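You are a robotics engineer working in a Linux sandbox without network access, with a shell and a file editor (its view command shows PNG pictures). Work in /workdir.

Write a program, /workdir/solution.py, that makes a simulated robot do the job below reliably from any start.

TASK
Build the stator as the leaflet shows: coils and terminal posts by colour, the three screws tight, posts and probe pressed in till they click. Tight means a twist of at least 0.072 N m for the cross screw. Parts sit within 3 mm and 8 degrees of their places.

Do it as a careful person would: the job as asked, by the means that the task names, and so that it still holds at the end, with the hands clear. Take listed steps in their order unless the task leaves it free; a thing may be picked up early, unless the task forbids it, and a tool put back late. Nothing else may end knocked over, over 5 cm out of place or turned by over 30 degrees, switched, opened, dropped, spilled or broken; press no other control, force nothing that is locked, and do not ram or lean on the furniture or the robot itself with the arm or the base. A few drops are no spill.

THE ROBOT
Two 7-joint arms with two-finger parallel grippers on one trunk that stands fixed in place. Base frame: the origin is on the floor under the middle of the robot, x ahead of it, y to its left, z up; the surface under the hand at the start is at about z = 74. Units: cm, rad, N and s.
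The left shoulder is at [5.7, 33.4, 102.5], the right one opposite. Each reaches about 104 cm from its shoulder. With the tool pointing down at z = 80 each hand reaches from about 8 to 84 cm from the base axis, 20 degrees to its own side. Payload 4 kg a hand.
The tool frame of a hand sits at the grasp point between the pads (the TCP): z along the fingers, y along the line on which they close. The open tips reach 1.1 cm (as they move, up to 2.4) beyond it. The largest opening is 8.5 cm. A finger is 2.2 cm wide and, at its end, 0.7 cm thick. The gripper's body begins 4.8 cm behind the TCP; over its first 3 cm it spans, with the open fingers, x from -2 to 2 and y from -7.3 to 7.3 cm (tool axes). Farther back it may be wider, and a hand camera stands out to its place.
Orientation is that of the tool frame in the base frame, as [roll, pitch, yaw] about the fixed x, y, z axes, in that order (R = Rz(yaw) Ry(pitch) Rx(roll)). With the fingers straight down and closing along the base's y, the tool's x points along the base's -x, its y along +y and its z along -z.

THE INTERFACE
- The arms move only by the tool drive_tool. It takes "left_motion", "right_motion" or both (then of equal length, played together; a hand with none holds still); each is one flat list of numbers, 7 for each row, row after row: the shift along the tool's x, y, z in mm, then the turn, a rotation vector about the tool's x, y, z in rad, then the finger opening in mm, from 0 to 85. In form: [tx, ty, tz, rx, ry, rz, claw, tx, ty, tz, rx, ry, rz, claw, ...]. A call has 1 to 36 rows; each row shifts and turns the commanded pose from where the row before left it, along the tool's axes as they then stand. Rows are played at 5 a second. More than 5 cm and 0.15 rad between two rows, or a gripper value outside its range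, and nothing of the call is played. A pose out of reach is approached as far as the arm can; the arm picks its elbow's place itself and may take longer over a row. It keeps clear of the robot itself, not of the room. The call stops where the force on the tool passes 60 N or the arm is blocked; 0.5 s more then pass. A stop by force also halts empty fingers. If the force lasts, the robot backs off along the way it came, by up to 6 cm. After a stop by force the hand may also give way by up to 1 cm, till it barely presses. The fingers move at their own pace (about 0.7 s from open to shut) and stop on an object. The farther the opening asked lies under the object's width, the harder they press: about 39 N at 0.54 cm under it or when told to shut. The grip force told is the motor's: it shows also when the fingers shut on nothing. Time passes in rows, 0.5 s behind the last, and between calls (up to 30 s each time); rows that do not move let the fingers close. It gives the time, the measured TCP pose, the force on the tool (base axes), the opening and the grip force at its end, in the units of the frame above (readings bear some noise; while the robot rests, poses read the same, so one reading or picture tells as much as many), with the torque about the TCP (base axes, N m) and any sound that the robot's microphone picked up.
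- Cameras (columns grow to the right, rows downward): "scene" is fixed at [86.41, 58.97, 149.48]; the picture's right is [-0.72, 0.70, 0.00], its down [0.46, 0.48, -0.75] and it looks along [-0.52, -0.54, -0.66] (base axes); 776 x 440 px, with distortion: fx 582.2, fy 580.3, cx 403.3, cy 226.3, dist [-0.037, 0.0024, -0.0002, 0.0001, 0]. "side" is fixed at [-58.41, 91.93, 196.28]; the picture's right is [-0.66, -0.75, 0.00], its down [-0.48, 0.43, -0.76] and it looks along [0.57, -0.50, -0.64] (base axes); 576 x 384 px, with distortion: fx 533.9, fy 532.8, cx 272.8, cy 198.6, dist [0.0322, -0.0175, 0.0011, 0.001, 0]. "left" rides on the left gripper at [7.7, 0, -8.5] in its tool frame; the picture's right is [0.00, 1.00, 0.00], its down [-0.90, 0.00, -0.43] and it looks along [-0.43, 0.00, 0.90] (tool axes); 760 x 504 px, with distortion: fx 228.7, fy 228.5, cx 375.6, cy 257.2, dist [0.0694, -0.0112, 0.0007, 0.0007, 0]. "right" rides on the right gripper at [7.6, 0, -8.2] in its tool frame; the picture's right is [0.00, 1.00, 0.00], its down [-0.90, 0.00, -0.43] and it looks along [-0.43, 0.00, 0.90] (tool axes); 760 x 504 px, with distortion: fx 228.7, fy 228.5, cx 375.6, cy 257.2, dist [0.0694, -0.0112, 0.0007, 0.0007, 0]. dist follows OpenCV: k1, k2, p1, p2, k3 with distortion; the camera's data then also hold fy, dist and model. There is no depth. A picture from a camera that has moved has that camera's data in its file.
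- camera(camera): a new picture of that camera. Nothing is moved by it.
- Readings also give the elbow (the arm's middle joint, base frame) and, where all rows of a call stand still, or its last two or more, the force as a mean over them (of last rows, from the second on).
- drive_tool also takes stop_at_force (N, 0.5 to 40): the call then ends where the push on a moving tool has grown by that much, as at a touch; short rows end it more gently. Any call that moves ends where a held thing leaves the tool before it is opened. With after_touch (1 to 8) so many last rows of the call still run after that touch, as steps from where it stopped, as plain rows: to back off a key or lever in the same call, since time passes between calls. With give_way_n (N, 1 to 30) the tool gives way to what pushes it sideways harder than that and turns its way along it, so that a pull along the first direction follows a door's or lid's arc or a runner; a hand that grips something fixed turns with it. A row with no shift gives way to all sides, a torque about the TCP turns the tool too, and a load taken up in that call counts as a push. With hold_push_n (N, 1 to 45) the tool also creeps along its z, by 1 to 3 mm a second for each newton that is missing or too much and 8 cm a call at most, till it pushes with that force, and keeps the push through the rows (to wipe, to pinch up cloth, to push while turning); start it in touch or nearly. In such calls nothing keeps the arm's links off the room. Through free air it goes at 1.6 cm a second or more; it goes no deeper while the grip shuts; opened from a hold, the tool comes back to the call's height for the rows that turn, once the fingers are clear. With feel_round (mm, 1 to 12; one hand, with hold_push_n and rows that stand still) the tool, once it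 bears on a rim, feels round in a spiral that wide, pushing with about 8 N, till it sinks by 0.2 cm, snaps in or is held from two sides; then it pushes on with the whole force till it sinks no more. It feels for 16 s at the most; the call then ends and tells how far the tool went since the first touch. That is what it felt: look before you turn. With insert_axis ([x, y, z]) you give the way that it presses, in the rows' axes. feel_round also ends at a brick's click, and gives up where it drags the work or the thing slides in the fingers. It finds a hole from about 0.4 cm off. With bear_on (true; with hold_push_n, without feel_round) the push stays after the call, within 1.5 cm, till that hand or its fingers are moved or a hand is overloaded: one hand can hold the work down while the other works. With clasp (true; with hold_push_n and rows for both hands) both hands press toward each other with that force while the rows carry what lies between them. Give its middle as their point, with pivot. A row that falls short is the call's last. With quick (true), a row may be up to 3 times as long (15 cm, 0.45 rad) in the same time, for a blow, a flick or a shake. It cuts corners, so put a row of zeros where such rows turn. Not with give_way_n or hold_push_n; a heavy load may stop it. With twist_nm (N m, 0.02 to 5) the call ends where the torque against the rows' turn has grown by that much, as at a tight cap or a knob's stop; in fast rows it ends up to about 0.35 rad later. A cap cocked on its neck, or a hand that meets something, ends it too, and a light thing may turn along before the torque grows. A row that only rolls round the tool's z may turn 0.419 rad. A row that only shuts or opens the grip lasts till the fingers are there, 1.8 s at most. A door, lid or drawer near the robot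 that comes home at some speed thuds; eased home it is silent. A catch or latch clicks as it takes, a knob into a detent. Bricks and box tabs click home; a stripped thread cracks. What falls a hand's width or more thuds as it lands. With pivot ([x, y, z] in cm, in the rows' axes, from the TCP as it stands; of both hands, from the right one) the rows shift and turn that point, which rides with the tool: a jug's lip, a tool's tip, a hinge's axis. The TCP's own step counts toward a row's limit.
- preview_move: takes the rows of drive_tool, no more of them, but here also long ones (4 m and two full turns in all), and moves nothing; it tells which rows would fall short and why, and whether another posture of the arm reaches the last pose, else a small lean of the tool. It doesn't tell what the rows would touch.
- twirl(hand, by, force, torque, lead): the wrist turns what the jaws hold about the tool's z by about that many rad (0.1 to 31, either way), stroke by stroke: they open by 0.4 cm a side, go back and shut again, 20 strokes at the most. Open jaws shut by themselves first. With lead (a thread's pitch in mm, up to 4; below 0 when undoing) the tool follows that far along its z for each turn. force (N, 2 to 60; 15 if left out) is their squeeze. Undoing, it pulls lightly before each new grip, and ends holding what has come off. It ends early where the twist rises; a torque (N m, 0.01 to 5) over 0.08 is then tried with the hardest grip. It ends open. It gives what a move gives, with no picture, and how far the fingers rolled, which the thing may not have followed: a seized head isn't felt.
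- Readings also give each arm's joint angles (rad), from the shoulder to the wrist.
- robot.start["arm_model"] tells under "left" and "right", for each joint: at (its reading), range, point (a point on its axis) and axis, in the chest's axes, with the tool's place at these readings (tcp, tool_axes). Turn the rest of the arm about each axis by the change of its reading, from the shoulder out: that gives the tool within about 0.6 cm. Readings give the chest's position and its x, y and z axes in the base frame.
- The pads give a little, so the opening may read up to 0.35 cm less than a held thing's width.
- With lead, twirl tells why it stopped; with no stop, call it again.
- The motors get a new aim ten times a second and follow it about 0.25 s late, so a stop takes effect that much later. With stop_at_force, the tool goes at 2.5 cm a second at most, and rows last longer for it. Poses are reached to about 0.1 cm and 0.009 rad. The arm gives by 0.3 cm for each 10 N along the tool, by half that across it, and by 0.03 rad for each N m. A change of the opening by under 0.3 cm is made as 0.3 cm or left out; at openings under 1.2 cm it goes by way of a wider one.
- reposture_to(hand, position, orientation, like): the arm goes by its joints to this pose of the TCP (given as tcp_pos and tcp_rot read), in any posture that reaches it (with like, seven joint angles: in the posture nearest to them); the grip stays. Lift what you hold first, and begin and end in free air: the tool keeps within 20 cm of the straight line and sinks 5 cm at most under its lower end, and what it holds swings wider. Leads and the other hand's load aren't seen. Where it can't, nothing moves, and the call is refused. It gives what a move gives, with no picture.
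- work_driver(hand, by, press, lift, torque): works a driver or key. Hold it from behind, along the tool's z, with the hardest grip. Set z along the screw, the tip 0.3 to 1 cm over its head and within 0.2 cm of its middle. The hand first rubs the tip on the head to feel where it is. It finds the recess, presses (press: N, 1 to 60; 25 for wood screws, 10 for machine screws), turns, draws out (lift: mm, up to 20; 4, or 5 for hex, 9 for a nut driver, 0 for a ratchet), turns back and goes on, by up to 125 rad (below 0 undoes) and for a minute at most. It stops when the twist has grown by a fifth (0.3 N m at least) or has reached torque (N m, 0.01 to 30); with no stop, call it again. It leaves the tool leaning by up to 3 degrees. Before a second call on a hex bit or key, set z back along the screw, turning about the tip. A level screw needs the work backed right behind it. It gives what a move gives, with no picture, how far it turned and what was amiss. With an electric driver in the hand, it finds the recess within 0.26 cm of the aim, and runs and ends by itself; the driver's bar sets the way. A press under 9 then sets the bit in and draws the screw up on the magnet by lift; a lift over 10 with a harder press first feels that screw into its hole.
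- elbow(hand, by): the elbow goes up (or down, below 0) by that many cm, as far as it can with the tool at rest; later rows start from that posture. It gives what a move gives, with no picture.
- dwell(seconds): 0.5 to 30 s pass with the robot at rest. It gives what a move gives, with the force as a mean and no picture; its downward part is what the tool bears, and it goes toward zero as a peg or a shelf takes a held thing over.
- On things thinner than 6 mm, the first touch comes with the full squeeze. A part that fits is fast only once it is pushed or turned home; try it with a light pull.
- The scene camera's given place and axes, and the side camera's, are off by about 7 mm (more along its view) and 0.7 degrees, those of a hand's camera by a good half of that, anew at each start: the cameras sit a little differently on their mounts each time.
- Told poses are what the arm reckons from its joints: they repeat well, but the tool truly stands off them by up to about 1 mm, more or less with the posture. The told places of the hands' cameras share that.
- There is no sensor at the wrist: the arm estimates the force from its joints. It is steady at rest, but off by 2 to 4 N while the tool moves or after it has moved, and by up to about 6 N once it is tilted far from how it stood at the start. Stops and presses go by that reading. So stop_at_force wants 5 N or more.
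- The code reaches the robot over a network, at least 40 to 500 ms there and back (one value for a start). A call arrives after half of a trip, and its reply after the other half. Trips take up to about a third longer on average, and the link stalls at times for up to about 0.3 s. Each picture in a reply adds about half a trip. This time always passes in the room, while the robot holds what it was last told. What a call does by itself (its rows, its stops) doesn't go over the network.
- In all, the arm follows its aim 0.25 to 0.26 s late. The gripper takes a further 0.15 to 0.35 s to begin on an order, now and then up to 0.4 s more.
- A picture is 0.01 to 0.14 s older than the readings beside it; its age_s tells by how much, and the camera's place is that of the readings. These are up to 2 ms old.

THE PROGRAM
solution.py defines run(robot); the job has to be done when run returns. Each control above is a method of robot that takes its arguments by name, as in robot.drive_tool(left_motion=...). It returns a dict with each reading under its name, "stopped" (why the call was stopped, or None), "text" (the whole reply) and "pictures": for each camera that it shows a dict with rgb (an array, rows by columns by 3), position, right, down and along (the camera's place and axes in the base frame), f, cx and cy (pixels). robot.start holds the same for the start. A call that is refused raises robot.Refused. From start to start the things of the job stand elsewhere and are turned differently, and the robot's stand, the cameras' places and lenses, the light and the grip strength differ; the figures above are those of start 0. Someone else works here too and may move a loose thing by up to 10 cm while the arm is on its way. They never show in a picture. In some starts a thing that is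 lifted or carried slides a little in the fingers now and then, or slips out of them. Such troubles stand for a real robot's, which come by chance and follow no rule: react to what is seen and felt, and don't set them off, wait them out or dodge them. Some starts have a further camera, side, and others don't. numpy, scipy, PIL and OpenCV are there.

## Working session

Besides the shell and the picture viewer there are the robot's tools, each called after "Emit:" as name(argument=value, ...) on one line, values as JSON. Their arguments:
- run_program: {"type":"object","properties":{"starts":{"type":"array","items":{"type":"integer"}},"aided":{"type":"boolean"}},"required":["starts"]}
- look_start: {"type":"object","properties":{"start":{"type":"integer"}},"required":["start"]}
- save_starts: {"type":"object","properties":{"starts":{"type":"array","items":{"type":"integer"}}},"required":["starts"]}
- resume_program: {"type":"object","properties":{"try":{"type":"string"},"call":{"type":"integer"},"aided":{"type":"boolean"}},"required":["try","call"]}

Start 0 reads:
clock: 0.0
left_tcp_pos: [47.49, 34.1, 101.54]
left_tcp_rot: [3.141, 0.0, 3.141]
left_ft_force: [0.0, 0.0, 0.0]
left_torque: [0.0, 0.0, 0.0]
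left_finger_gap: 8.53
left_grasp_force: 0.1
left_joint angles: [-0.686, 0.443, -0.969, 1.599, 0.375, 1.3, 2.803]
left_elbow: [19.09, 44.79, 140.7]
right_tcp_pos: [44.21, -12.74, 108.49]
right_tcp_rot: [3.14, 0.0, -3.142]
right_ft_force: [0.0, 0.0, 0.0]
right_torque: [0.0, 0.0, 0.0]
right_finger_gap: 8.53
right_grasp_force: 0.0
right_joint angles: [0.133, 0.332, -0.506, 1.377, 0.157, 1.473, 2.51]
right_elbow: [19.3, -31.8, 142.4]
chest position: [-0.0, -0.0, 102.49]
chest axes: [[1.0, 0.0, 0.0], [0.0, 1.0, 0.0], [0.0, 0.0, 1.0]]
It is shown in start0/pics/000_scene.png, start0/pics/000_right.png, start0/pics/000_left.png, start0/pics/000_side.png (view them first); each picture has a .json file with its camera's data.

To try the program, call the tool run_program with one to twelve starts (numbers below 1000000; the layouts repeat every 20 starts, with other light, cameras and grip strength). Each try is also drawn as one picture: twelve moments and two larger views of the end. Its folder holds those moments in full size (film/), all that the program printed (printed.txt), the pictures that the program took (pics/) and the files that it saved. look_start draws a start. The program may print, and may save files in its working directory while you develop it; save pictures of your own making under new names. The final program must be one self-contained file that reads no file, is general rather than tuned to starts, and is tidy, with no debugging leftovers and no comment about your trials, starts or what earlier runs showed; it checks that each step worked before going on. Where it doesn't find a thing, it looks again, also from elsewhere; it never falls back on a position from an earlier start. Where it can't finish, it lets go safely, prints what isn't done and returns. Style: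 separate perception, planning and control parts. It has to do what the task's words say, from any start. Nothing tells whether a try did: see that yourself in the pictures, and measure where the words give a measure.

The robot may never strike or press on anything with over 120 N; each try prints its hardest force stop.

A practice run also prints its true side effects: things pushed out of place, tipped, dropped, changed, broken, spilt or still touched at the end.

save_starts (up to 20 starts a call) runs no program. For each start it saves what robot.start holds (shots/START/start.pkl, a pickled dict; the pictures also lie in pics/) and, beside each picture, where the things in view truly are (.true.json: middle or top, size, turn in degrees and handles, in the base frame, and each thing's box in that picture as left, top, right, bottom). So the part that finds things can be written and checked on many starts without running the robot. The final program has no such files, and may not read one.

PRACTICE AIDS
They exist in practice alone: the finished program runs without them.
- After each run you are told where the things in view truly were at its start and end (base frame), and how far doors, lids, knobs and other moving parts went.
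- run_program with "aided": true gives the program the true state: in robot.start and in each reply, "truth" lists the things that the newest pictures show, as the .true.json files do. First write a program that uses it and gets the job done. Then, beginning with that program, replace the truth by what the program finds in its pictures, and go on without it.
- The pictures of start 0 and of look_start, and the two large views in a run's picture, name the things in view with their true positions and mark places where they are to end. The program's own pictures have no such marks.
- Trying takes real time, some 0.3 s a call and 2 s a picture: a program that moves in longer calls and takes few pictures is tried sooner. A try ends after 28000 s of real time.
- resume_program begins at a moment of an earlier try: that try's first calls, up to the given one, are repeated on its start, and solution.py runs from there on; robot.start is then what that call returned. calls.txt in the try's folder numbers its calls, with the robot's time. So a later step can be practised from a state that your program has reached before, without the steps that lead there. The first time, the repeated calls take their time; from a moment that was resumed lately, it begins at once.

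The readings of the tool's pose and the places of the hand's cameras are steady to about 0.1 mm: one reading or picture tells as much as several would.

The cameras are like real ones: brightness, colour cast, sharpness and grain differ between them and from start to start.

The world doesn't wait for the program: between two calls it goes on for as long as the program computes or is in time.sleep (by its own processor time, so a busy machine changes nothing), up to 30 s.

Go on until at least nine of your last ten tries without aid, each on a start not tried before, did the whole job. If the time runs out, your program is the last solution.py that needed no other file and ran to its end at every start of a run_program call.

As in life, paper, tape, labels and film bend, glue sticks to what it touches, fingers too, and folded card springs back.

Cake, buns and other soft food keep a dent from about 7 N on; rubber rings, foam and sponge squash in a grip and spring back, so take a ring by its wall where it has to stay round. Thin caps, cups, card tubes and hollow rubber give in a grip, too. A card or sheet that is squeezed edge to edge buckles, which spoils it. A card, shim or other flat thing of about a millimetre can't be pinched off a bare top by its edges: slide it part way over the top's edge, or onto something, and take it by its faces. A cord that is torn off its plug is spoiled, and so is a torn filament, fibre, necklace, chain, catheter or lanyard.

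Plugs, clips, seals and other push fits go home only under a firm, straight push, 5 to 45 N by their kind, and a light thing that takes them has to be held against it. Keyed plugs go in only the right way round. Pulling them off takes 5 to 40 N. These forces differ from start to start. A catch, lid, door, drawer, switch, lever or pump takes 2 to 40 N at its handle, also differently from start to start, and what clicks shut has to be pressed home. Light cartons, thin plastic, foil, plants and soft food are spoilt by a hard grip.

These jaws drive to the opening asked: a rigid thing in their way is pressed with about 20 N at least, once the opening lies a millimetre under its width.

```bash
cd /workdir && ls -laR . | head -100 && nproc && free -g && python3 -c "import numpy, scipy, cv2, PIL; print(numpy.__version__, scipy.__version__, cv2.__version__, PIL.__version__)"
```

```text
.:
total 16
drwxr-xr-x  4 agent agent 4096 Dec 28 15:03 .
drwxr-xr-x 22 root  root  4096 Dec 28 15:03 ..
drwxr-xr-x  2 agent agent 4096 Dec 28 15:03 pics
drwxr-xr-x  3 agent agent 4096 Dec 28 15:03 start0

./pics:
total 8
drwxr-xr-x 2 agent agent 4096 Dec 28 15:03 .
drwxr-xr-x 4 agent agent 4096 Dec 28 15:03 ..

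./start0:
total 12
drwxr-xr-x 3 agent agent 4096 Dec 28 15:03 .
drwxr-xr-x 4 agent agent 4096 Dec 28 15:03 ..
drwxr-xr-x 2 agent agent 4096 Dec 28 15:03 pics

./start0/pics:
total 1880
drwxr-xr-x 2 agent agent   4096 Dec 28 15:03 .
drwxr-xr-x 3 agent agent   4096 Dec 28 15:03 ..
-rw-r--r-- 1 agent agent    270 Jan  1  1970 000_left.json
-rw-r--r-- 1 agent agent 505642 Jan  1  1970 000_left.png
-rw-r--r-- 1 agent agent    271 Jan  1  1970 000_right.json
-rw-r--r-- 1 agent agent 478545 Jan  1  1970 000_right.png
-rw-r--r-- 1 agent agent    274 Jan  1  1970 000_scene.json
-rw-r--r-- 1 agent agent 555696 Jan  1  1970 000_scene.png
-rw-r--r-- 1 agent agent    275 Jan  1  1970 000_side.json
-rw-r--r-- 1 agent agent 353670 Jan  1  1970 000_side.png
2
               total        used        free      shared  buff/cache   available
Mem:               3           0           3           0           0           3
Swap:              0           0           0
2.3.5 1.16.1 4.12.0 12.3.0
```

View /workdir/start0/pics/000_scene.png

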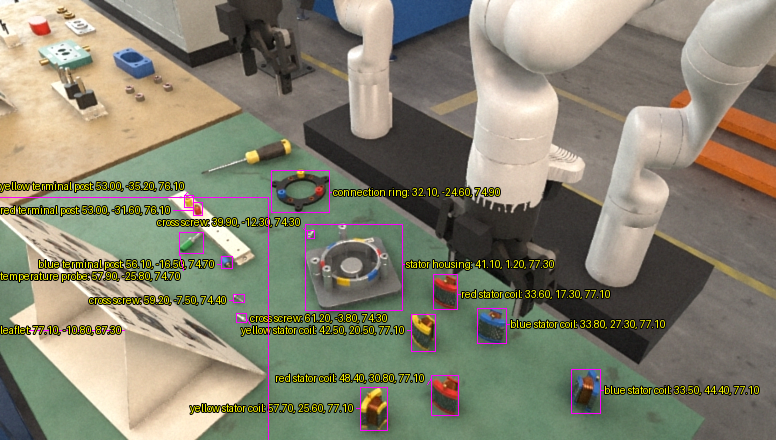

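View /workdir/start0/pics/000_right.png

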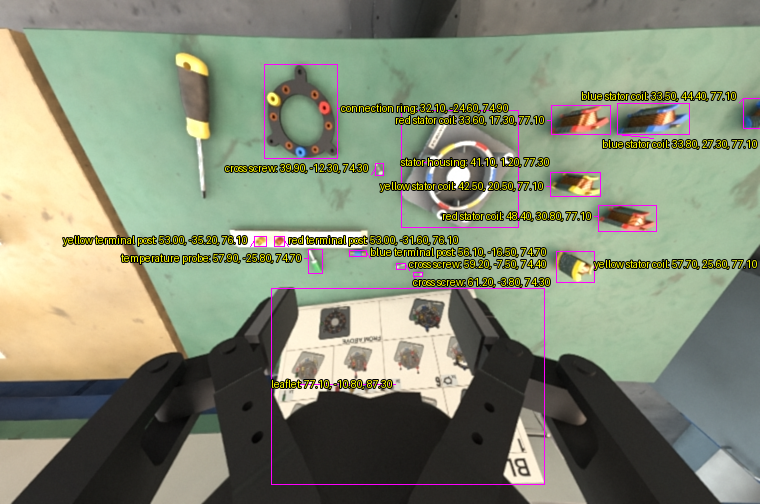

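View /workdir/start0/pics/000_left.png

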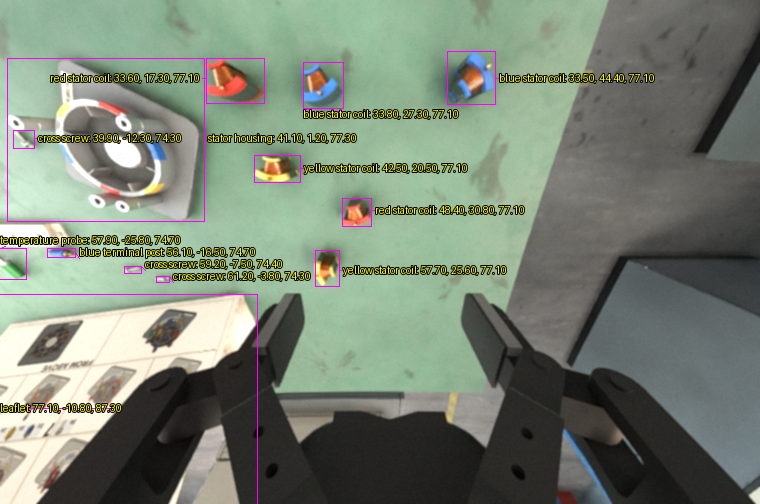

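View /workdir/start0/pics/000_side.png

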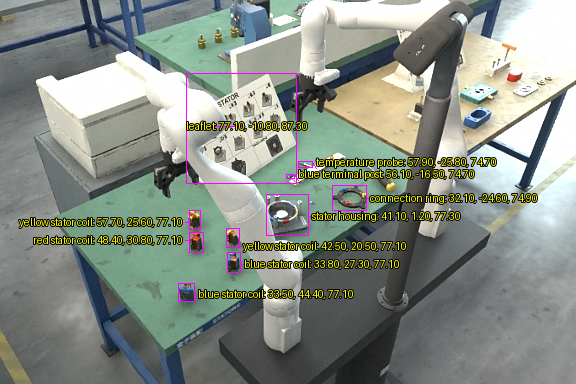

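Emit:
save_starts(starts=[0,1,2,3,4,5,6,7,8,9])

```text
shots/0: start.pkl, pics/000_scene.true.json, pics/000_right.true.json, pics/000_left.true.json, pics/000_side.true.json
shots/1: start.pkl, pics/000_scene.true.json, pics/000_right.true.json, pics/000_left.true.json, pics/000_side.true.json
shots/2: start.pkl, pics/000_scene.true.json, pics/000_right.true.json, pics/000_left.true.json, pics/000_side.true.json
shots/3: start.pkl, pics/000_scene.true.json, pics/000_right.true.json, pics/000_left.true.json, pics/000_side.true.json
shots/4: start.pkl, pics/000_scene.true.json, pics/000_right.true.json, pics/000_left.true.json, pics/000_side.true.json
shots/5: start.pkl, pics/000_scene.true.json, pics/000_right.true.json, pics/000_left.true.json, pics/000_side.true.json
shots/6: start.pkl, pics/000_scene.true.json, pics/000_right.true.json, pics/000_left.true.json, pics/000_side.true.json
shots/7: start.pkl, pics/000_scene.true.json, pics/000_right.true.json, pics/000_left.true.json, pics/000_side.true.json
shots/8: start.pkl, pics/000_scene.true.json, pics/000_right.true.json, pics/000_left.true.json, pics/000_side.true.json
shots/9: start.pkl, pics/000_scene.true.json, pics/000_right.true.json, pics/000_left.true.json, pics/000_side.true.json
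```

```bash
cd /workdir && cat start0/pics/*.json; ls -R shots | head -50
```

```text
{"position": [39.73, 34.1, 110.07], "right": [-0.0004, 1.0, 0.0006], "down": [0.9026, 0.0001, 0.4304], "along": [0.4304, 0.0006, -0.9026], "f": 228.7, "cx": 375.6, "cy": 257.2, "fy": 228.5, "dist": [0.0694, -0.0112, 0.0007, 0.0007, 0], "model": "radial", "age_s": 0.039}{"position": [36.61, -12.77, 116.83], "right": [0.0006, 1.0, 0.003], "down": [0.9025, -0.0019, 0.4307], "along": [0.4307, 0.0024, -0.9025], "f": 228.7, "cx": 375.6, "cy": 257.2, "fy": 228.5, "dist": [0.0694, -0.0112, 0.0007, 0.0007, 0], "model": "radial", "age_s": 0.037}{"position": [86.41, 58.97, 149.48], "right": [-0.7175, 0.6965, 0.0], "down": [0.4623, 0.4763, -0.7479], "along": [-0.5209, -0.5367, -0.6638], "f": 582.2, "cx": 403.3, "cy": 226.3, "fy": 580.3, "dist": [-0.037, 0.0024, -0.0002, 0.0001, 0], "model": "radial", "age_s": 0.049}{"position": [-58.41, 91.93, 196.28], "right": [-0.6597, -0.7516, 0.0], "down": [-0.4844, 0.4252, -0.7646], "along": [0.5746, -0.5044, -0.6445], "f": 533.9, "cx": 272.8, "cy": 198.6, "fy": 532.8, "dist": [0.0322, -0.0175, 0.0011, 0.001, 0], "model": "radial", "age_s": 0.072}shots:
0
1
2
3
4
5
6
7
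8
9

shots/0:
pics
start.pkl

shots/0/pics:
000_left.json
000_left.png
000_left.true.json
000_right.json
000_right.png
000_right.true.json
000_scene.json
000_scene.png
000_scene.true.json
000_side.json
000_side.png
000_side.true.json

shots/1:
pics
start.pkl

shots/1/pics:
000_left.json
000_left.png
000_left.true.json
000_right.json
000_right.png
000_right.true.json
000_scene.json
000_scene.png
000_scene.true.json
000_side.json
000_side.png
000_side.true.json

shots/2:
pics
```

Emit:
save_starts(starts=[10,11,12,13,14,15,16,17,18,19])

```text
shots/10: start.pkl, pics/000_scene.true.json, pics/000_right.true.json, pics/000_left.true.json, pics/000_side.true.json
shots/11: start.pkl, pics/000_scene.true.json, pics/000_right.true.json, pics/000_left.true.json, pics/000_side.true.json
shots/12: start.pkl, pics/000_scene.true.json, pics/000_right.true.json, pics/000_left.true.json, pics/000_side.true.json
shots/13: start.pkl, pics/000_scene.true.json, pics/000_right.true.json, pics/000_left.true.json, pics/000_side.true.json
shots/14: start.pkl, pics/000_scene.true.json, pics/000_right.true.json, pics/000_left.true.json, pics/000_side.true.json
shots/15: start.pkl, pics/000_scene.true.json, pics/000_right.true.json, pics/000_left.true.json, pics/000_side.true.json
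shots/16: start.pkl, pics/000_scene.true.json, pics/000_right.true.json, pics/000_left.true.json, pics/000_side.true.json
shots/17: start.pkl, pics/000_scene.true.json, pics/000_right.true.json, pics/000_left.true.json, pics/000_side.true.json
shots/18: start.pkl, pics/000_scene.true.json, pics/000_right.true.json, pics/000_left.true.json, pics/000_side.true.json
shots/19: start.pkl, pics/000_scene.true.json, pics/000_right.true.json, pics/000_left.true.json, pics/000_side.true.json
```

```bash
cd /workdir && cat shots/0/pics/000_scene.true.json; echo; python3 -c "
import pickle
s=pickle.load(open('shots/0/start.pkl','rb'))
for k,v in s.items():
    if k=='pictures':
        for c,p in v.items(): print(c,{a:(b if a!='rgb' else b.shape) for a,b in p.items()})
    else: print(k,':',v)
"
```

```text
{"time_s": 0.0, "things": [{"name": "stator housing", "centre": [41.1, 1.2, 77.3], "size": [14.6, 14.6, 6.5], "yaw": -26.0, "tilt": 0, "foot_top_z": [74.0, 80.5], "box": [305, 224, 402, 310]}, {"name": "red stator coil", "centre": [33.6, 17.3, 77.1], "size": [2.8, 4.1, 6.2], "yaw": 15.0, "tilt": 0, "foot_top_z": [74.0, 80.2], "box": [433, 274, 457, 309]}, {"name": "yellow stator coil", "centre": [57.7, 25.6, 77.1], "size": [2.8, 4.1, 6.2], "yaw": -81.0, "tilt": 0, "foot_top_z": [74.0, 80.2], "box": [360, 387, 387, 430]}, {"name": "blue stator coil", "centre": [33.5, 44.4, 77.1], "size": [2.8, 4.1, 6.2], "yaw": 132.0, "tilt": 0, "foot_top_z": [74.0, 80.2], "box": [571, 369, 600, 413]}, {"name": "red stator coil", "centre": [48.4, 30.8, 77.1], "size": [2.8, 4.1, 6.2], "yaw": 9.0, "tilt": 0, "foot_top_z": [74.0, 80.2], "box": [431, 375, 458, 415]}, {"name": "yellow stator coil", "centre": [42.5, 20.5, 77.1], "size": [2.8, 4.1, 6.2], "yaw": -7.0, "tilt": 0, "foot_top_z": [74.0, 80.2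], "box": [411, 314, 435, 351]}, {"name": "blue stator coil", "centre": [33.8, 27.3, 77.1], "size": [2.8, 4.1, 6.2], "yaw": 22.0, "tilt": 0, "foot_top_z": [74.0, 80.2], "box": [477, 308, 506, 343]}, {"name": "connection ring", "centre": [32.1, -24.6, 74.9], "size": [11.6, 12.0, 1.9], "yaw": -97.0, "tilt": 0, "foot_top_z": [74.0, 75.9], "handles": [[37.3, -25.3, 75.3]], "box": [271, 170, 329, 212]}, {"name": "cross screw", "centre": [39.9, -12.3, 74.3], "size": [0.9, 0.9, 2.0], "yaw": 153.0, "tilt": 81, "foot_top_z": [73.6, 75.0], "box": [307, 230, 314, 238]}, {"name": "cross screw", "centre": [61.2, -3.8, 74.3], "size": [0.9, 0.9, 2.0], "yaw": -24.0, "tilt": 81, "foot_top_z": [73.6, 75.0], "box": [236, 313, 246, 322]}, {"name": "cross screw", "centre": [59.2, -7.5, 74.4], "size": [0.9, 0.9, 2.0], "yaw": 104.0, "tilt": 81, "foot_top_z": [73.7, 75.0], "box": [233, 294, 244, 302]}, {"name": "red terminal post", "centre": [53.0, -31.6, 76.1], "size": [1.4, 1.4, 3.4], "yaw": -90.0, "tilt": 0, "foot_top_z": [74.4, 77.8], "box": [193, 202, 202, 215]}, {"name": "yellow terminal post", "centre": [53.0, -35.2, 76.1], "size": [1.4, 1.4, 3.4], "yaw": -90.0, "tilt": 0, "foot_top_z": [74.4, 77.8], "box": [184, 195, 193, 207]}, {"name": "blue terminal post", "centre": [56.1, -16.5, 74.7], "size": [1.4, 1.4, 3.4], "yaw": 87.0, "tilt": 90, "foot_top_z": [74.0, 75.4], "box": [221, 256, 232, 268]}, {"name": "temperature probe", "centre": [57.9, -25.8, 74.7], "size": [1.4, 1.4, 5.4], "yaw": 16.0, "tilt": 91, "foot_top_z": [73.9, 75.5], "box": [179, 232, 203, 253]}, {"name": "leaflet", "centre": [77.1, -10.8, 87.3], "size": [42.0, 19.3, 26.5], "yaw": -82.0, "tilt": 0, "foot_top_z": [74.0, 100.5], "box": [-6, 197, 268, 461]}]}
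stopped : None
text : clock: 0.0
left_tcp_pos: [47.49, 34.1, 101.54]
left_tcp_rot: [3.141, 0.0, 3.141]
left_ft_force: [0.0, 0.0, 0.0]
left_torque: [0.0, 0.0, 0.0]
left_finger_gap: 8.53
left_grasp_force: 0.1
left_joint angles: [-0.686, 0.443, -0.969, 1.599, 0.375, 1.3, 2.803]
left_elbow: [19.09, 44.79, 140.7]
right_tcp_pos: [44.21, -12.74, 108.49]
right_tcp_rot: [3.14, 0.0, -3.142]
right_ft_force: [0.0, 0.0, 0.0]
right_torque: [0.0, 0.0, 0.0]
right_finger_gap: 8.53
right_grasp_force: 0.0
right_joint angles: [0.133, 0.332, -0.506, 1.377, 0.157, 1.473, 2.51]
right_elbow: [19.3, -31.8, 142.4]
chest position: [-0.0, -0.0, 102.49]
chest axes: [[1.0, 0.0, 0.0], [0.0, 1.0, 0.0], [0.0, 0.0, 1.0]]
clock : 0.0
left_tcp_pos : [47.49, 34.1, 101.54]
left_tcp_rot : [3.141, 0.0, 3.141]
left_ft_force : [0.0, 0.0, 0.0]
left_torque : [0.0, 0.0, 0.0]
left_finger_gap : 8.53
left_grasp_force : 0.1
left_joint angles : [-0.686, 0.443, -0.969, 1.599, 0.375, 1.3, 2.803]
left_elbow : [19.09, 44.79, 140.7]
right_tcp_pos : [44.21, -12.74, 108.49]
right_tcp_rot : [3.14, 0.0, -3.142]
right_ft_force : [0.0, 0.0, 0.0]
right_torque : [0.0, 0.0, 0.0]
right_finger_gap : 8.53
right_grasp_force : 0.0
right_joint angles : [0.133, 0.332, -0.506, 1.377, 0.157, 1.473, 2.51]
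right_elbow : [19.3, -31.8, 142.4]
chest position : [-0.0, -0.0, 102.49]
chest axes : [[1.0, 0.0, 0.0], [0.0, 1.0, 0.0], [0.0, 0.0, 1.0]]
scene {'position': array([ 86.41,  58.97, 149.48]), 'right': array([-0.7175,  0.6965,  0.    ]), 'down': array([ 0.4623,  0.4763, -0.7479]), 'along': array([-0.5209, -0.5367, -0.6638]), 'f': 582.2, 'cx': 403.3, 'cy': 226.3, 'fy': 580.3, 'dist': array([-0.037 ,  0.0024, -0.0002,  0.0001,  0.    ]), 'model': 'radial', 'age_s': 0.049, 'rgb': (440, 776, 3)}
right {'position': array([ 36.61, -12.77, 116.83]), 'right': array([6.e-04, 1.e+00, 3.e-03]), 'down': array([ 0.9025, -0.0019,  0.4307]), 'along': array([ 0.4307,  0.0024, -0.9025]), 'f': 228.7, 'cx': 375.6, 'cy': 257.2, 'fy': 228.5, 'dist': array([ 0.0694, -0.0112,  0.0007,  0.0007,  0.    ]), 'model': 'radial', 'age_s': 0.037, 'rgb': (504, 760, 3)}
left {'position': array([ 39.73,  34.1 , 110.07]), 'right': array([-4.e-04,  1.e+00,  6.e-04]), 'down': array([9.026e-01, 1.000e-04, 4.304e-01]), 'along': array([ 4.304e-01,  6.000e-04, -9.026e-01]), 'f': 228.7, 'cx': 375.6, 'cy': 257.2, 'fy': 228.5, 'dist': array([ 0.0694, -0.0112,  0.0007,  0.0007,  0.    ]), 'model': 'radial', 'age_s': 0.039, 'rgb': (504, 760, 3)}
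side {'position': array([-58.41,  91.93, 196.28]), 'right': array([-0.6597, -0.7516,  0.    ]), 'down': array([-0.4844,  0.4252, -0.7646]), 'along': array([ 0.5746, -0.5044, -0.6445]), 'f': 533.9, 'cx': 272.8, 'cy': 198.6, 'fy': 532.8, 'dist': array([ 0.0322, -0.0175,  0.0011,  0.001 ,  0.    ]), 'model': 'radial', 'age_s': 0.072, 'rgb': (384, 576, 3)}
arm_model : {'left': {'at': [-0.68661, 0.44384, -0.96813, 1.59855, 0.37542, 1.29957, 2.80248], 'range': [[-3.05433, 3.05433], [-2.19911, 2.19911], [-3.05433, 3.05433], [0.03491, 2.53073], [-3.05433, 3.05433], [-2.04204, 2.04204], [-3.05433, 3.05433]], 'point': [[6.0, 33.0, -12.84], [5.66, 33.42, 0.0], [12.24, 39.64, 19.0], [19.09, 44.78, 38.22], [37.89, 37.53, 32.85], [47.51, 34.12, 30.01], [47.49, 34.1, 13.27]], 'axis': [[0.0, 0.0, -1.0], [-0.6339, 0.7734, 0.0], [0.3321, 0.2722, 0.9031], [0.2161, 0.91, -0.3538], [0.9085, -0.3202, -0.2684], [0.3322, 0.9432, -0.0006], [-0.0008, -0.0004, -1.0]], 'slides': [False, False, False, False, False, False, False], 'tcp': [47.48, 34.09, -0.94], 'tool_axes': [[-1.0, -0.0005, 0.0008], [-0.0005, 1.0, -0.0004], [-0.0008, -0.0004, -1.0]]}, 'right': {'at': [0.13317, 0.33091, -0.50649, 1.37654, 0.15708, 1.47376, 2.50961], 'range': [[-3.05433, 3.05433], [-2.19911, 2.19911], [-3.05433, 3.05433], [0.03491, 2.53073], [-3.05433, 3.05433], [-2.04204, 2.04204], [-3.05433, 3.05433]], 'point': [[6.0, -33.0, -12.84], [6.07, -33.53, 0.0], [12.93, -33.26, 19.9], [19.34, -31.84, 39.89], [35.72, -19.07, 37.99], [44.22, -12.83, 36.97], [44.2, -12.78, 20.22]], 'axis': [[0.0, 0.0, 1.0], [-0.1327, 0.9912, 0.0], [-0.322, -0.0431, -0.9458], [-0.5708, 0.8058, 0.1576], [-0.8033, -0.5878, 0.0962], [-0.5904, 0.8071, 0.0019], [0.0006, -0.002, 1.0]], 'slides': [False, False, False, False, False, False, False], 'tcp':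 [44.19, -12.75, 6.02], 'tool_axes': [[-1.0, 0.0004, 0.0006], [0.0004, 1.0, 0.002], [-0.0006, 0.002, -1.0]]}}
```

```bash
cd /workdir && mkdir -p dev tmp && cat > dev/summ.py <<'E'
import json,glob,pickle
for s in range(20):
    seen={}
    for f in sorted(glob.glob(f'shots/{s}/pics/*.true.json')):
        for t in json.load(open(f))['things']:
            seen[(t['name'],tuple(t['centre']))]=t
    st=pickle.load(open(f'shots/{s}/start.pkl','rb'))
    print('== start',s,st['left_tcp_pos'],st['right_tcp_pos'],st['chest position'],list(st['pictures']), st['pictures']['left']['f'], st['pictures']['left']['rgb'].shape)
    print('  '+' | '.join(f"{k[0].replace('stator ','').replace('terminal ','').replace('temperature ','').replace('connection ','').replace('cross ','')} {t['centre'][0]},{t['centre'][1]},{t['centre'][2]} y{t['yaw']:.0f} t{t['tilt']}" for k,t in sorted(seen.items())))
E
python3 dev/summ.py
```

```text
== start 0 [47.49, 34.1, 101.54] [44.21, -12.74, 108.49] [-0.0, -0.0, 102.49] ['scene', 'right', 'left', 'side'] 228.7 (504, 760, 3)
  blue coil 33.5,44.4,77.1 y132 t0 | blue coil 33.8,27.3,77.1 y22 t0 | blue post 56.1,-16.5,74.7 y87 t90 | ring 32.1,-24.6,74.9 y-97 t0 | screw 39.9,-12.3,74.3 y153 t81 | screw 59.2,-7.5,74.4 y104 t81 | screw 61.2,-3.8,74.3 y-24 t81 | leaflet 77.1,-10.8,87.3 y-82 t0 | red coil 33.6,17.3,77.1 y15 t0 | red coil 48.4,30.8,77.1 y9 t0 | red post 53.0,-31.6,76.1 y-90 t0 | housing 41.1,1.2,77.3 y-26 t0 | probe 57.9,-25.8,74.7 y16 t91 | yellow coil 42.5,20.5,77.1 y-7 t0 | yellow coil 57.7,25.6,77.1 y-81 t0 | yellow post 53.0,-35.2,76.1 y-90 t0
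== start 1 [47.21, 27.05, 105.01] [43.69, -14.27, 105.94] [0.0, -0.0, 102.48] ['scene', 'right', 'left', 'side'] 228.7 (504, 760, 3)
  blue coil 39.4,36.8,77.1 y17 t0 | blue coil 51.1,31.7,77.1 y61 t0 | blue post 68.0,-31.6,74.7 y118 t90 | ring 41.8,-8.2,74.9 y16 t0 | screw 57.1,-10.6,74.4 y-111 t81 | screw 57.5,-17.2,74.3 y-54 t81 | screw 69.6,-24.9,74.3 y50 t81 | screwdriver 47.8,-27.3,75.5 y-1 t0 | red coil 37.7,19.1,77.1 y167 t0 | red coil 65.8,40.9,77.1 y110 t0 | red post 63.0,-30.2,76.1 y-139 t0 | housing 57.5,10.5,77.3 y82 t0 | probe 55.2,-36.3,74.7 y60 t91 | yellow coil 56.0,25.1,77.1 y-18 t0 | yellow coil 67.7,33.3,77.1 y-82 t0 | yellow post 75.5,-25.0,74.7 y152 t90
== start 2 [54.93, 34.1, 99.88] [45.32, -7.73, 108.54] [-0.0, 0.01, 102.49] ['scene', 'right', 'left', 'side'] 228.7 (504, 760, 3)
  blue coil 32.5,37.1,77.1 y-10 t0 | blue coil 33.1,26.6,77.1 y-19 t0 | blue post 62.9,-16.7,74.7 y149 t90 | ring 43.0,-15.0,74.9 y8 t0 | screw 52.7,-0.6,74.3 y13 t81 | screw 63.8,0.3,74.3 y172 t81 | screw 67.6,-11.4,74.3 y71 t81 | screwdriver 41.0,-30.3,75.5 y19 t0 | red coil 34.9,8.4,77.1 y18 t0 | red coil 50.7,39.2,77.1 y-38 t0 | red post 68.8,-16.9,74.7 y-3 t90 | housing 58.1,13.2,77.3 y52 t0 | probe 69.3,-27.8,74.7 y-88 t91 | yellow coil 43.4,26.2,77.1 y154 t0 | yellow coil 55.1,31.2,77.1 y124 t0 | yellow post 52.9,-14.7,74.7 y159 t90
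== start 3 [44.38, 11.9, 106.29] [50.09, -37.76, 104.28] [0.02, 0.02, 102.48] ['scene', 'right', 'left', 'side'] 228.7 (504, 760, 3)
  blue coil 39.3,29.0,77.1 y16 t0 | blue coil 39.4,14.3,77.1 y-110 t0 | blue post 71.1,-19.9,74.7 y-54 t90 | ring 39.8,-28.0,74.9 y166 t0 | screw 61.6,-9.0,74.3 y47 t81 | screw 66.2,-25.2,74.3 y9 t81 | screw 70.3,-25.1,74.4 y-124 t81 | screwdriver 43.1,-42.0,75.5 y5 t0 | red coil 37.7,6.1,77.1 y-89 t0 | red coil 53.0,37.6,77.1 y-47 t0 | red post 78.3,-25.3,74.7 y-142 t90 | housing 42.0,-9.0,77.3 y-144 t0 | probe 52.5,-56.9,74.7 y-120 t91 | yellow coil 51.1,12.2,77.1 y91 t0 | yellow coil 61.9,-0.8,77.1 y97 t0 | yellow post 60.6,-46.1,74.7 y-52 t85
== start 4 [50.84, 36.69, 100.83] [37.26, -4.91, 104.53] [-0.01, -0.01, 102.47] ['scene', 'right', 'left', 'side'] 228.7 (504, 760, 3)
  blue coil 27.9,23.2,77.1 y156 t0 | blue coil 34.3,35.7,77.1 y140 t0 | blue post 59.2,-19.2,74.7 y-87 t90 | ring 31.3,-20.8,74.9 y10 t0 | screw 45.9,0.3,74.3 y18 t81 | screw 48.8,1.4,74.3 y-111 t81 | screw 53.1,-23.3,74.3 y-134 t81 | leaflet 72.7,8.6,87.3 y-96 t0 | red coil 38.6,28.3,77.1 y100 t0 | red coil 49.4,34.7,77.1 y-53 t0 | red post 59.8,-24.3,74.7 y-73 t90 | housing 34.0,9.2,77.3 y179 t0 | probe 61.2,-34.0,74.7 y-58 t91 | yellow coil 50.7,12.4,77.1 y-73 t0 | yellow coil 52.5,20.2,77.1 y53 t0 | yellow post 41.5,-22.1,74.7 y-96 t90
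== start 5 [45.04, 30.44, 105.67] [45.21, -59.5, 106.04] [0.01, 0.01, 102.49] ['scene', 'right', 'left', 'side'] 228.7 (504, 760, 3)
  blue coil 48.6,48.9,77.1 y-6 t0 | blue coil 51.0,38.3,77.1 y108 t0 | blue post 62.5,-17.6,74.7 y35 t90 | ring 52.5,-18.8,74.9 y10 t0 | screw 70.1,3.5,74.3 y-8 t81 | screw 70.8,-5.4,74.3 y178 t81 | screw 81.4,-17.2,74.4 y174 t81 | screwdriver 52.2,-34.7,75.5 y1 t0 | red coil 55.1,31.8,77.1 y-13 t0 | red coil 57.0,19.0,77.1 y-44 t0 | red post 82.5,-21.8,74.7 y19 t90 | housing 56.9,2.3,77.3 y29 t0 | probe 83.0,-32.3,74.7 y-19 t91 | yellow coil 49.6,25.1,77.1 y-163 t0 | yellow coil 74.1,16.4,77.1 y114 t0 | yellow post 74.5,-26.4,74.7 y104 t90
== start 6 [47.53, 26.36, 106.76] [41.57, -19.77, 107.18] [-0.0, 0.02, 102.48] ['scene', 'right', 'left', 'side'] 228.7 (504, 760, 3)
  blue coil 48.0,27.1,77.1 y-102 t0 | blue coil 55.1,17.6,77.1 y171 t0 | blue post 77.3,-13.9,74.7 y-3 t90 | ring 50.4,-12.8,74.9 y39 t0 | screw 68.0,-19.4,75.4 y-90 t0 | screw 71.4,-6.9,74.3 y-52 t81 | screw 73.9,-10.0,74.4 y29 t81 | screwdriver 53.9,-33.2,75.5 y-30 t0 | red coil 45.2,15.4,77.1 y-122 t0 | red coil 59.5,33.2,77.1 y26 t0 | red post 76.5,-27.1,74.7 y-163 t90 | housing 68.7,7.7,77.3 y-114 t0 | probe 76.9,-32.6,74.7 y25 t91 | yellow coil 54.2,23.7,77.1 y89 t0 | yellow coil 68.7,31.9,77.1 y3 t0 | yellow post 83.2,-35.9,74.7 y13 t90
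== start 7 [49.51, 30.63, 101.48] [43.71, -14.3, 105.66] [-0.01, -0.01, 102.46] ['scene', 'right', 'left', 'side'] 228.7 (504, 760, 3)
  blue coil 34.2,39.7,77.1 y-45 t0 | blue coil 38.6,31.6,77.1 y120 t0 | blue post 67.6,-23.3,74.7 y110 t90 | ring 42.6,-15.2,74.9 y166 t0 | screw 53.0,-9.0,74.3 y144 t81 | screw 60.3,-6.2,74.3 y-101 t81 | screw 61.9,-20.9,74.3 y12 t81 | screwdriver 47.6,-35.4,75.5 y-14 t0 | red coil 45.4,24.1,77.1 y-95 t0 | red coil 56.0,38.6,77.1 y12 t0 | red post 54.2,-26.3,74.7 y165 t90 | housing 52.0,8.3,77.3 y-110 t0 | probe 70.2,-34.0,74.7 y89 t91 | yellow coil 54.5,32.0,77.1 y-86 t0 | yellow coil 58.2,21.8,77.1 y103 t0 | yellow post 73.3,-28.6,74.7 y-1 t90
== start 8 [49.92, 37.82, 103.91] [44.34, -12.11, 106.99] [0.01, -0.01, 102.48] ['scene', 'right', 'left', 'side'] 228.7 (504, 760, 3)
  blue coil 28.3,41.5,77.1 y-82 t0 | blue coil 32.1,31.2,77.1 y165 t0 | blue post 58.9,-23.3,74.7 y22 t90 | ring 35.3,-16.6,74.9 y81 t0 | screw 44.9,-14.2,74.3 y-70 t81 | screw 53.8,-4.2,74.3 y-2 t81 | screw 60.7,-16.7,74.3 y-131 t81 | screwdriver 35.4,-29.5,75.5 y7 t0 | red coil 33.2,16.4,77.1 y84 t0 | red coil 39.3,35.1,77.1 y-66 t0 | red post 67.2,-27.5,74.7 y-93 t90 | housing 42.6,3.7,77.3 y180 t0 | probe 56.2,-44.9,74.7 y16 t91 | yellow coil 41.6,28.2,77.1 y142 t0 | yellow coil 42.0,20.1,77.1 y167 t0 | yellow post 48.5,-30.9,74.7 y-95 t90
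== start 9 [46.61, 28.01, 101.66] [45.45, -6.97, 108.54] [-0.0, 0.0, 102.47] ['scene', 'right', 'left', 'side'] 228.7 (504, 760, 3)
  blue coil 35.7,31.0,77.1 y-33 t0 | blue coil 38.9,37.9,77.1 y179 t0 | blue post 73.1,-10.8,74.7 y127 t90 | ring 33.8,-13.1,74.9 y-83 t0 | screw 56.4,-18.2,74.3 y37 t81 | screw 59.6,-6.6,74.3 y-75 t81 | screw 67.4,-10.3,74.3 y26 t81 | leaflet 72.4,15.8,87.3 y-91 t0 | red coil 28.9,19.9,77.1 y-28 t0 | red coil 57.5,28.5,77.1 y-81 t0 | red post 66.5,-32.5,74.7 y23 t90 | housing 41.6,5.4,77.3 y-152 t0 | probe 39.8,-38.4,74.7 y-129 t91 | yellow coil 47.1,19.3,77.1 y-147 t0 | yellow coil 49.6,26.5,77.1 y104 t0 | yellow post 66.4,-14.6,74.7 y-123 t90
== start 10 [47.29, 26.77, 104.74] [50.33, -20.39, 104.58] [-0.01, -0.02, 102.46] ['scene', 'right', 'left', 'side'] 228.7 (504, 760, 3)
  blue coil 31.1,31.4,77.1 y-121 t0 | blue coil 38.8,23.1,77.1 y133 t0 | blue post 51.7,-29.9,74.7 y-1 t90 | ring 41.6,-8.4,74.9 y-102 t0 | screw 45.6,-18.5,74.3 y-129 t81 | screw 56.0,-9.2,74.4 y133 t81 | screw 61.4,-10.0,74.3 y-46 t81 | screwdriver 45.1,-36.8,75.5 y-14 t0 | red coil 40.7,4.4,77.1 y-141 t0 | red coil 56.2,36.0,77.1 y-146 t0 | red post 68.7,-25.6,74.7 y-89 t90 | housing 58.9,3.5,77.3 y177 t0 | probe 66.9,-45.8,74.7 y48 t91 | yellow coil 38.2,13.5,77.1 y158 t0 | yellow coil 43.8,11.8,77.1 y-166 t0 | yellow post 72.0,-31.7,74.7 y-145 t90
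== start 11 [44.6, 11.06, 104.44] [53.65, -43.04, 104.6] [-0.01, -0.01, 102.49] ['scene', 'right', 'left', 'side'] 228.7 (504, 760, 3)
  blue coil 30.9,27.7,77.1 y-159 t0 | blue coil 39.9,5.3,77.1 y149 t0 | blue post 58.7,-35.9,74.7 y34 t90 | ring 36.2,-29.6,74.9 y28 t0 | screw 47.2,-38.7,74.3 y39 t81 | screw 53.0,-25.8,75.4 y-90 t0 | screw 58.2,-25.9,74.3 y-94 t81 | screwdriver 38.8,-45.2,75.5 y9 t0 | red coil 28.7,8.0,77.1 y-60 t0 | red coil 53.4,24.1,77.1 y-99 t0 | red post 64.6,-34.0,74.7 y84 t90 | housing 37.1,-8.2,77.3 y13 t0 | probe 54.1,-51.9,74.7 y-98 t91 | yellow coil 46.4,7.5,77.1 y-33 t0 | yellow coil 47.1,17.6,77.1 y-27 t0 | yellow post 59.1,-40.4,74.7 y24 t90
== start 12 [41.13, 20.43, 107.67] [49.43, -22.6, 100.71] [0.0, 0.02, 102.48] ['scene', 'right', 'left', 'side'] 228.7 (504, 760, 3)
  blue coil 40.1,23.3,77.1 y-113 t0 | blue coil 49.7,22.3,77.1 y-177 t0 | blue post 77.9,-25.0,74.7 y25 t90 | ring 45.1,-22.1,74.9 y173 t0 | screw 57.0,-14.5,74.3 y-77 t81 | screw 57.5,-23.4,74.3 y-128 t81 | screw 57.6,-9.2,74.3 y-86 t81 | screwdriver 44.9,-35.3,75.5 y-4 t0 | red coil 46.3,15.2,77.1 y-17 t0 | red coil 68.6,33.9,77.1 y44 t0 | red post 63.0,-26.6,76.1 y-90 t0 | housing 50.3,2.5,77.3 y-11 t0 | probe 69.1,-37.6,74.7 y33 t91 | yellow coil 49.3,33.0,77.1 y30 t0 | yellow coil 61.1,22.1,77.1 y-142 t0 | yellow post 52.1,-44.4,74.7 y-154 t90
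== start 13 [42.48, 33.96, 108.14] [53.73, -8.19, 101.21] [0.01, -0.0, 102.47] ['scene', 'right', 'left', 'side'] 228.7 (504, 760, 3)
  blue coil 23.8,34.1,77.1 y-128 t0 | blue coil 33.0,47.3,77.1 y-59 t0 | blue post 56.8,-20.9,74.7 y-48 t90 | ring 28.5,-15.8,74.9 y25 t0 | screw 39.4,-8.3,74.3 y93 t81 | screw 40.9,-25.9,74.3 y14 t81 | screw 48.0,-15.8,75.4 y-90 t0 | leaflet 63.4,6.9,87.3 y-85 t0 | red coil 42.0,12.6,77.1 y154 t0 | red coil 45.6,44.2,77.1 y-19 t0 | red post 42.0,-22.1,74.7 y-2 t90 | housing 29.3,4.2,77.3 y169 t0 | probe 45.9,-40.8,74.7 y68 t91 | yellow coil 41.9,28.0,77.1 y-162 t0 | yellow coil 44.8,34.7,77.1 y-61 t0 | yellow post 62.6,-25.3,74.7 y-72 t90
== start 14 [44.26, 12.47, 108.49] [48.83, -23.82, 103.7] [0.02, -0.01, 102.49] ['scene', 'right', 'left', 'side'] 228.7 (504, 760, 3)
  blue coil 34.2,20.8,77.1 y-54 t0 | blue coil 40.7,23.2,77.1 y-158 t0 | blue post 68.1,-20.0,74.7 y-13 t90 | ring 29.8,-28.0,74.9 y-42 t0 | screw 41.7,-32.0,74.3 y-98 t81 | screw 50.9,-6.5,74.4 y14 t81 | screw 55.8,-6.7,74.3 y124 t81 | leaflet 71.5,5.2,87.3 y-89 t0 | red coil 29.6,13.4,77.1 y106 t0 | red coil 48.7,26.7,77.1 y177 t0 | red post 61.4,-22.3,74.7 y168 t90 | housing 35.4,-6.1,77.3 y130 t0 | probe 62.6,-44.1,74.7 y-72 t91 | yellow coil 37.3,9.0,77.1 y89 t0 | yellow coil 46.0,10.5,77.1 y180 t0 | yellow post 54.0,-37.8,74.7 y-179 t90
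== start 15 [46.31, 28.34, 105.93] [52.9, -12.5, 102.01] [0.02, -0.0, 102.48] ['scene', 'right', 'left', 'side'] 228.7 (504, 760, 3)
  blue coil 31.3,50.2,77.1 y-22 t0 | blue coil 40.8,31.2,77.1 y-90 t0 | blue post 63.6,-21.2,74.7 y22 t90 | ring 36.2,-21.0,74.9 y172 t0 | screw 61.4,2.0,74.3 y21 t81 | screw 63.1,-12.9,74.3 y3 t81 | screw 63.7,-4.8,74.3 y-17 t81 | leaflet 76.7,5.6,87.3 y-93 t0 | red coil 32.7,37.6,77.1 y107 t0 | red coil 36.7,20.8,77.1 y36 t0 | red post 62.6,-26.9,74.7 y-71 t90 | housing 48.2,1.8,77.3 y-113 t0 | probe 51.4,-39.4,74.7 y73 t91 | yellow coil 46.2,23.6,77.1 y-160 t0 | yellow coil 53.7,18.1,77.1 y35 t0 | yellow post 69.3,-23.0,74.7 y4 t90
== start 16 [49.85, 21.48, 101.15] [42.87, -16.57, 109.24] [-0.01, -0.0, 102.47] ['scene', 'right', 'left', 'side'] 228.7 (504, 760, 3)
  blue coil 43.4,27.4,77.1 y-158 t0 | blue coil 58.9,36.0,77.1 y87 t0 | blue post 76.8,-29.2,74.7 y-160 t90 | ring 47.7,-20.2,74.9 y168 t0 | screw 53.8,-3.2,74.3 y-140 t81 | screw 60.4,-18.1,74.3 y-122 t81 | screw 63.0,-25.0,74.3 y115 t81 | screwdriver 50.4,-41.0,75.5 y-14 t0 | red coil 48.9,2.6,77.1 y75 t0 | red coil 69.3,32.6,77.1 y-166 t0 | red post 62.0,-32.8,74.7 y-160 t90 | housing 67.6,-3.0,77.3 y-69 t0 | probe 57.7,-25.4,74.7 y-180 t91 | yellow coil 50.0,26.3,77.1 y-164 t0 | yellow coil 58.5,13.7,77.1 y46 t0 | yellow post 57.5,-31.9,74.7 y-80 t90
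== start 17 [47.94, 25.57, 106.99] [49.42, -22.6, 103.06] [0.0, -0.01, 102.47] ['scene', 'right', 'left', 'side'] 228.7 (504, 760, 3)
  blue coil 38.9,41.0,77.1 y0 t0 | blue coil 45.0,29.0,77.1 y-112 t0 | blue post 63.0,-23.0,76.1 y-90 t0 | ring 43.4,-16.9,74.9 y20 t0 | screw 67.8,-19.7,74.4 y118 t81 | screw 71.0,-11.4,74.3 y30 t81 | screw 72.8,-17.4,74.3 y-104 t81 | screwdriver 50.4,-28.9,75.5 y1 t0 | red coil 44.7,14.9,77.1 y-134 t0 | red coil 61.7,41.9,77.1 y63 t0 | red post 50.9,-35.3,74.7 y171 t90 | housing 56.9,1.6,77.3 y-16 t0 | probe 68.9,-36.6,74.7 y141 t91 | yellow coil 41.4,8.1,77.1 y31 t0 | yellow coil 56.1,29.1,77.1 y111 t0 | yellow post 45.3,-42.3,74.7 y-56 t90
== start 18 [45.35, 7.47, 106.54] [50.56, -37.1, 102.04] [-0.01, -0.01, 102.46] ['scene', 'right', 'left', 'side'] 228.7 (504, 760, 3)
  blue coil 43.0,5.3,77.1 y-28 t0 | blue coil 54.9,28.0,77.1 y-65 t0 | blue post 57.4,-37.0,74.7 y-163 t90 | ring 38.0,-29.9,74.9 y-71 t0 | screw 58.1,-32.5,74.3 y-112 t81 | screw 69.2,-29.1,74.3 y-39 t81 | screw 70.8,-13.9,74.3 y-48 t81 | screwdriver 46.4,-46.2,75.5 y-8 t0 | red coil 43.2,-4.4,77.1 y62 t0 | red coil 57.5,19.5,77.1 y-134 t0 | red post 73.2,-45.6,74.7 y41 t90 | housing 57.5,-9.9,77.3 y175 t0 | probe 67.1,-58.9,74.7 y-89 t91 | yellow coil 63.5,3.6,77.1 y-67 t0 | yellow coil 67.4,14.2,77.1 y33 t0 | yellow post 71.5,-50.6,74.7 y-109 t90
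== start 19 [49.57, 30.52, 103.4] [42.66, -17.21, 106.09] [-0.01, -0.0, 102.48] ['scene', 'right', 'left', 'side'] 228.7 (504, 760, 3)
  blue coil 45.4,27.6,77.1 y109 t0 | blue coil 53.9,28.6,77.1 y21 t0 | blue post 67.8,-20.0,74.7 y-87 t90 | ring 44.0,-17.3,74.9 y69 t0 | screw 52.4,-4.5,74.3 y-5 t81 | screw 57.3,-12.2,74.3 y-172 t81 | screw 70.6,-11.8,74.3 y72 t81 | screwdriver 45.4,-35.4,75.5 y18 t0 | red coil 43.9,12.2,77.1 y-130 t0 | red coil 55.8,37.8,77.1 y-9 t0 | red post 76.0,-15.0,74.7 y173 t90 | housing 62.7,6.9,77.3 y-101 t0 | probe 68.3,-36.3,74.7 y-51 t91 | yellow coil 54.0,18.9,77.1 y-105 t0 | yellow coil 66.0,23.1,77.1 y44 t0 | yellow post 81.0,-22.2,74.7 y-74 t90
```

```bash
cd /workdir && python3 -c "
from PIL import Image
for n,r in enumerate([range(0,6),range(6,12)]):
    W=Image.new('RGB',(776*2,440*3))
    for i,s in enumerate(r):
        W.paste(Image.open(f'shots/{s}/pics/000_scene.png'),((i%2)*776,(i//2)*440))
    W.save(f'tmp/scenes{n}.png')
"
```

```text
(no output)
```

View /workdir/tmp/scenes0.png

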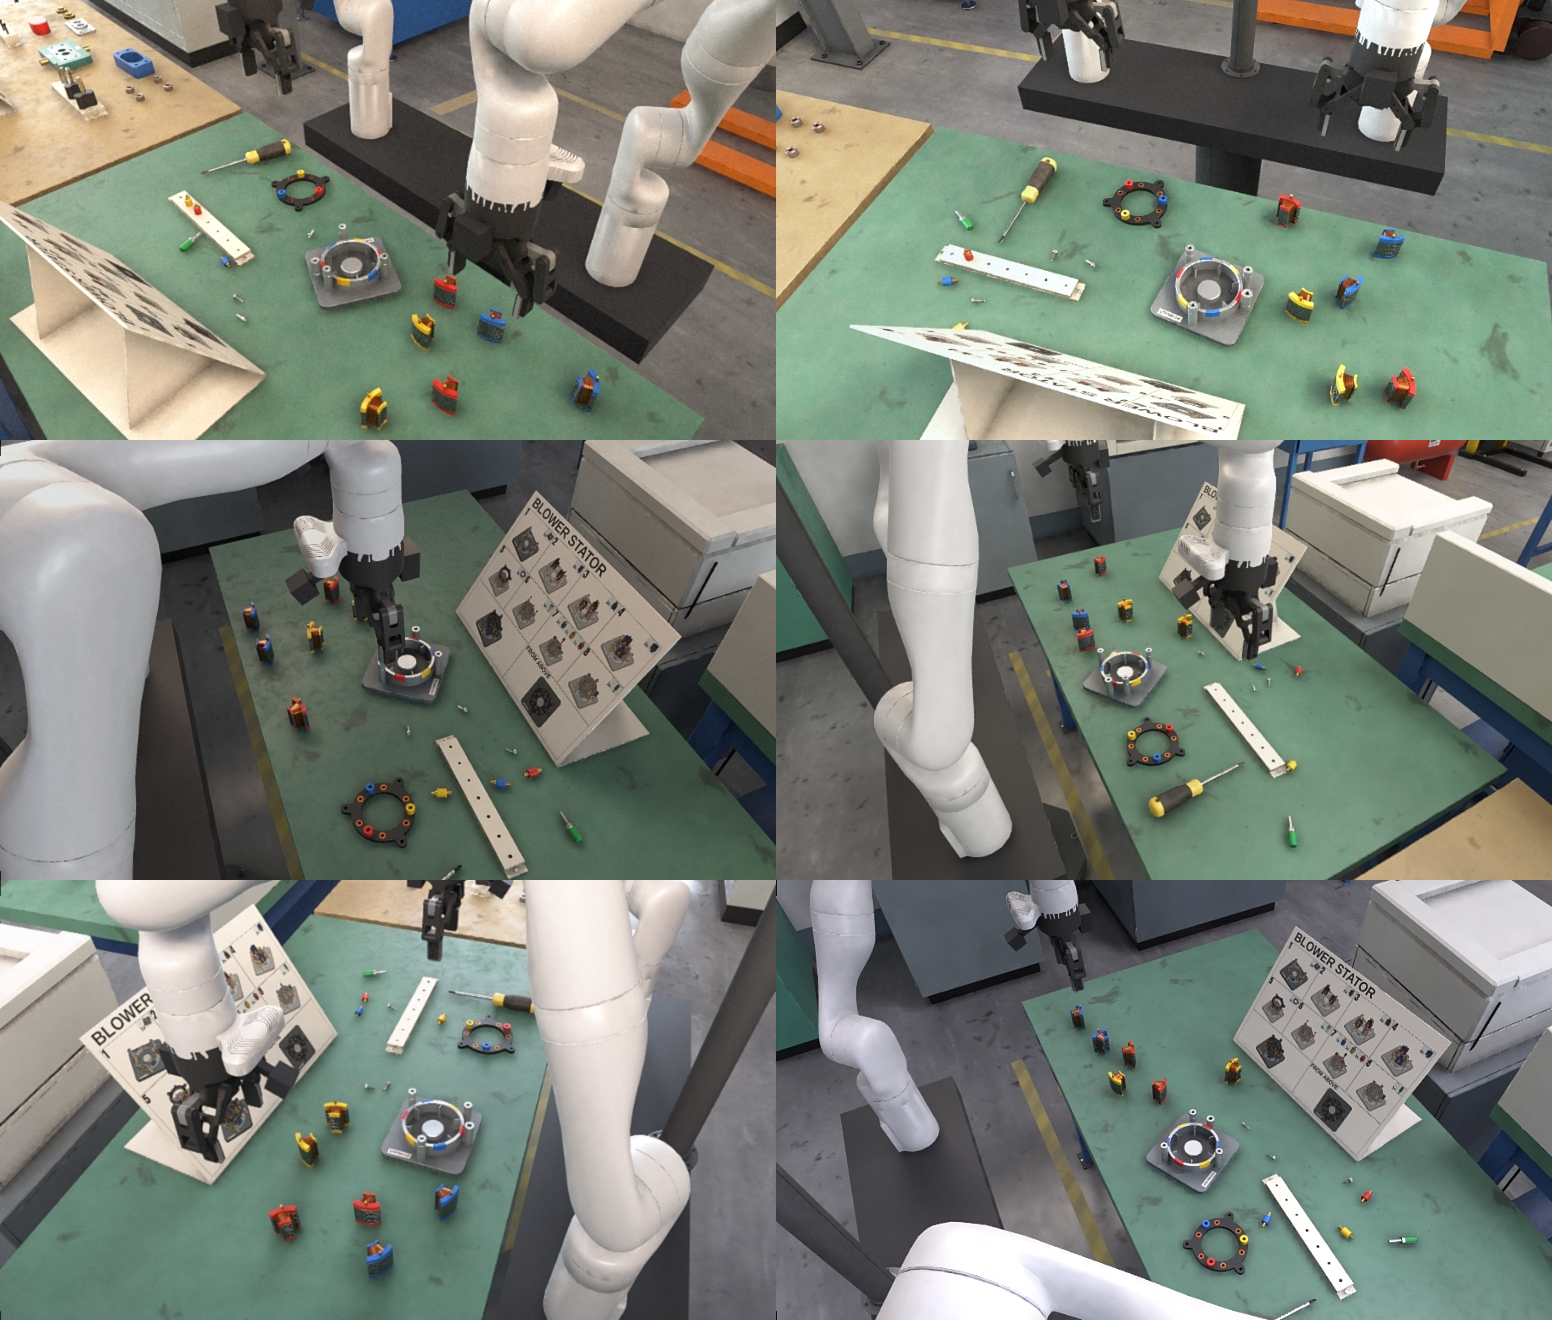

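Emit:
look_start(start=5)

```text
clock: 0.0
left_tcp_pos: [45.04, 30.44, 105.67]
left_tcp_rot: [3.141, 0.0, 3.141]
left_ft_force: [0.0, 0.0, 0.0]
left_torque: [0.0, 0.0, 0.0]
left_finger_gap: 8.52
left_grasp_force: 0.1
left_joint angles: [-0.796, 0.496, -1.332, 1.567, 0.483, 1.461, 2.58]
left_elbow: [18.89, 47.61, 139.8]
right_tcp_pos: [45.21, -59.5, 106.04]
right_tcp_rot: [-3.142, 0.0, -3.14]
right_ft_force: [0.0, 0.0, 0.0]
right_torque: [0.0, 0.0, 0.0]
right_finger_gap: 8.52
right_grasp_force: 0.0
right_joint angles: [-0.55, 0.393, 0.073, 1.318, -0.028, 1.433, -2.519]
right_elbow: [19.5, -41.9, 141.3]
chest position: [0.01, 0.01, 102.49]
chest axes: [[1.0, 0.0004, 0.0], [-0.0004, 1.0, 0.0], [0.0, 0.0, 1.0]]
pictures: runs/003_start5/pics/000_scene.png, runs/003_start5/pics/000_right.png, runs/003_start5/pics/000_left.png, runs/003_start5/pics/000_side.png
```

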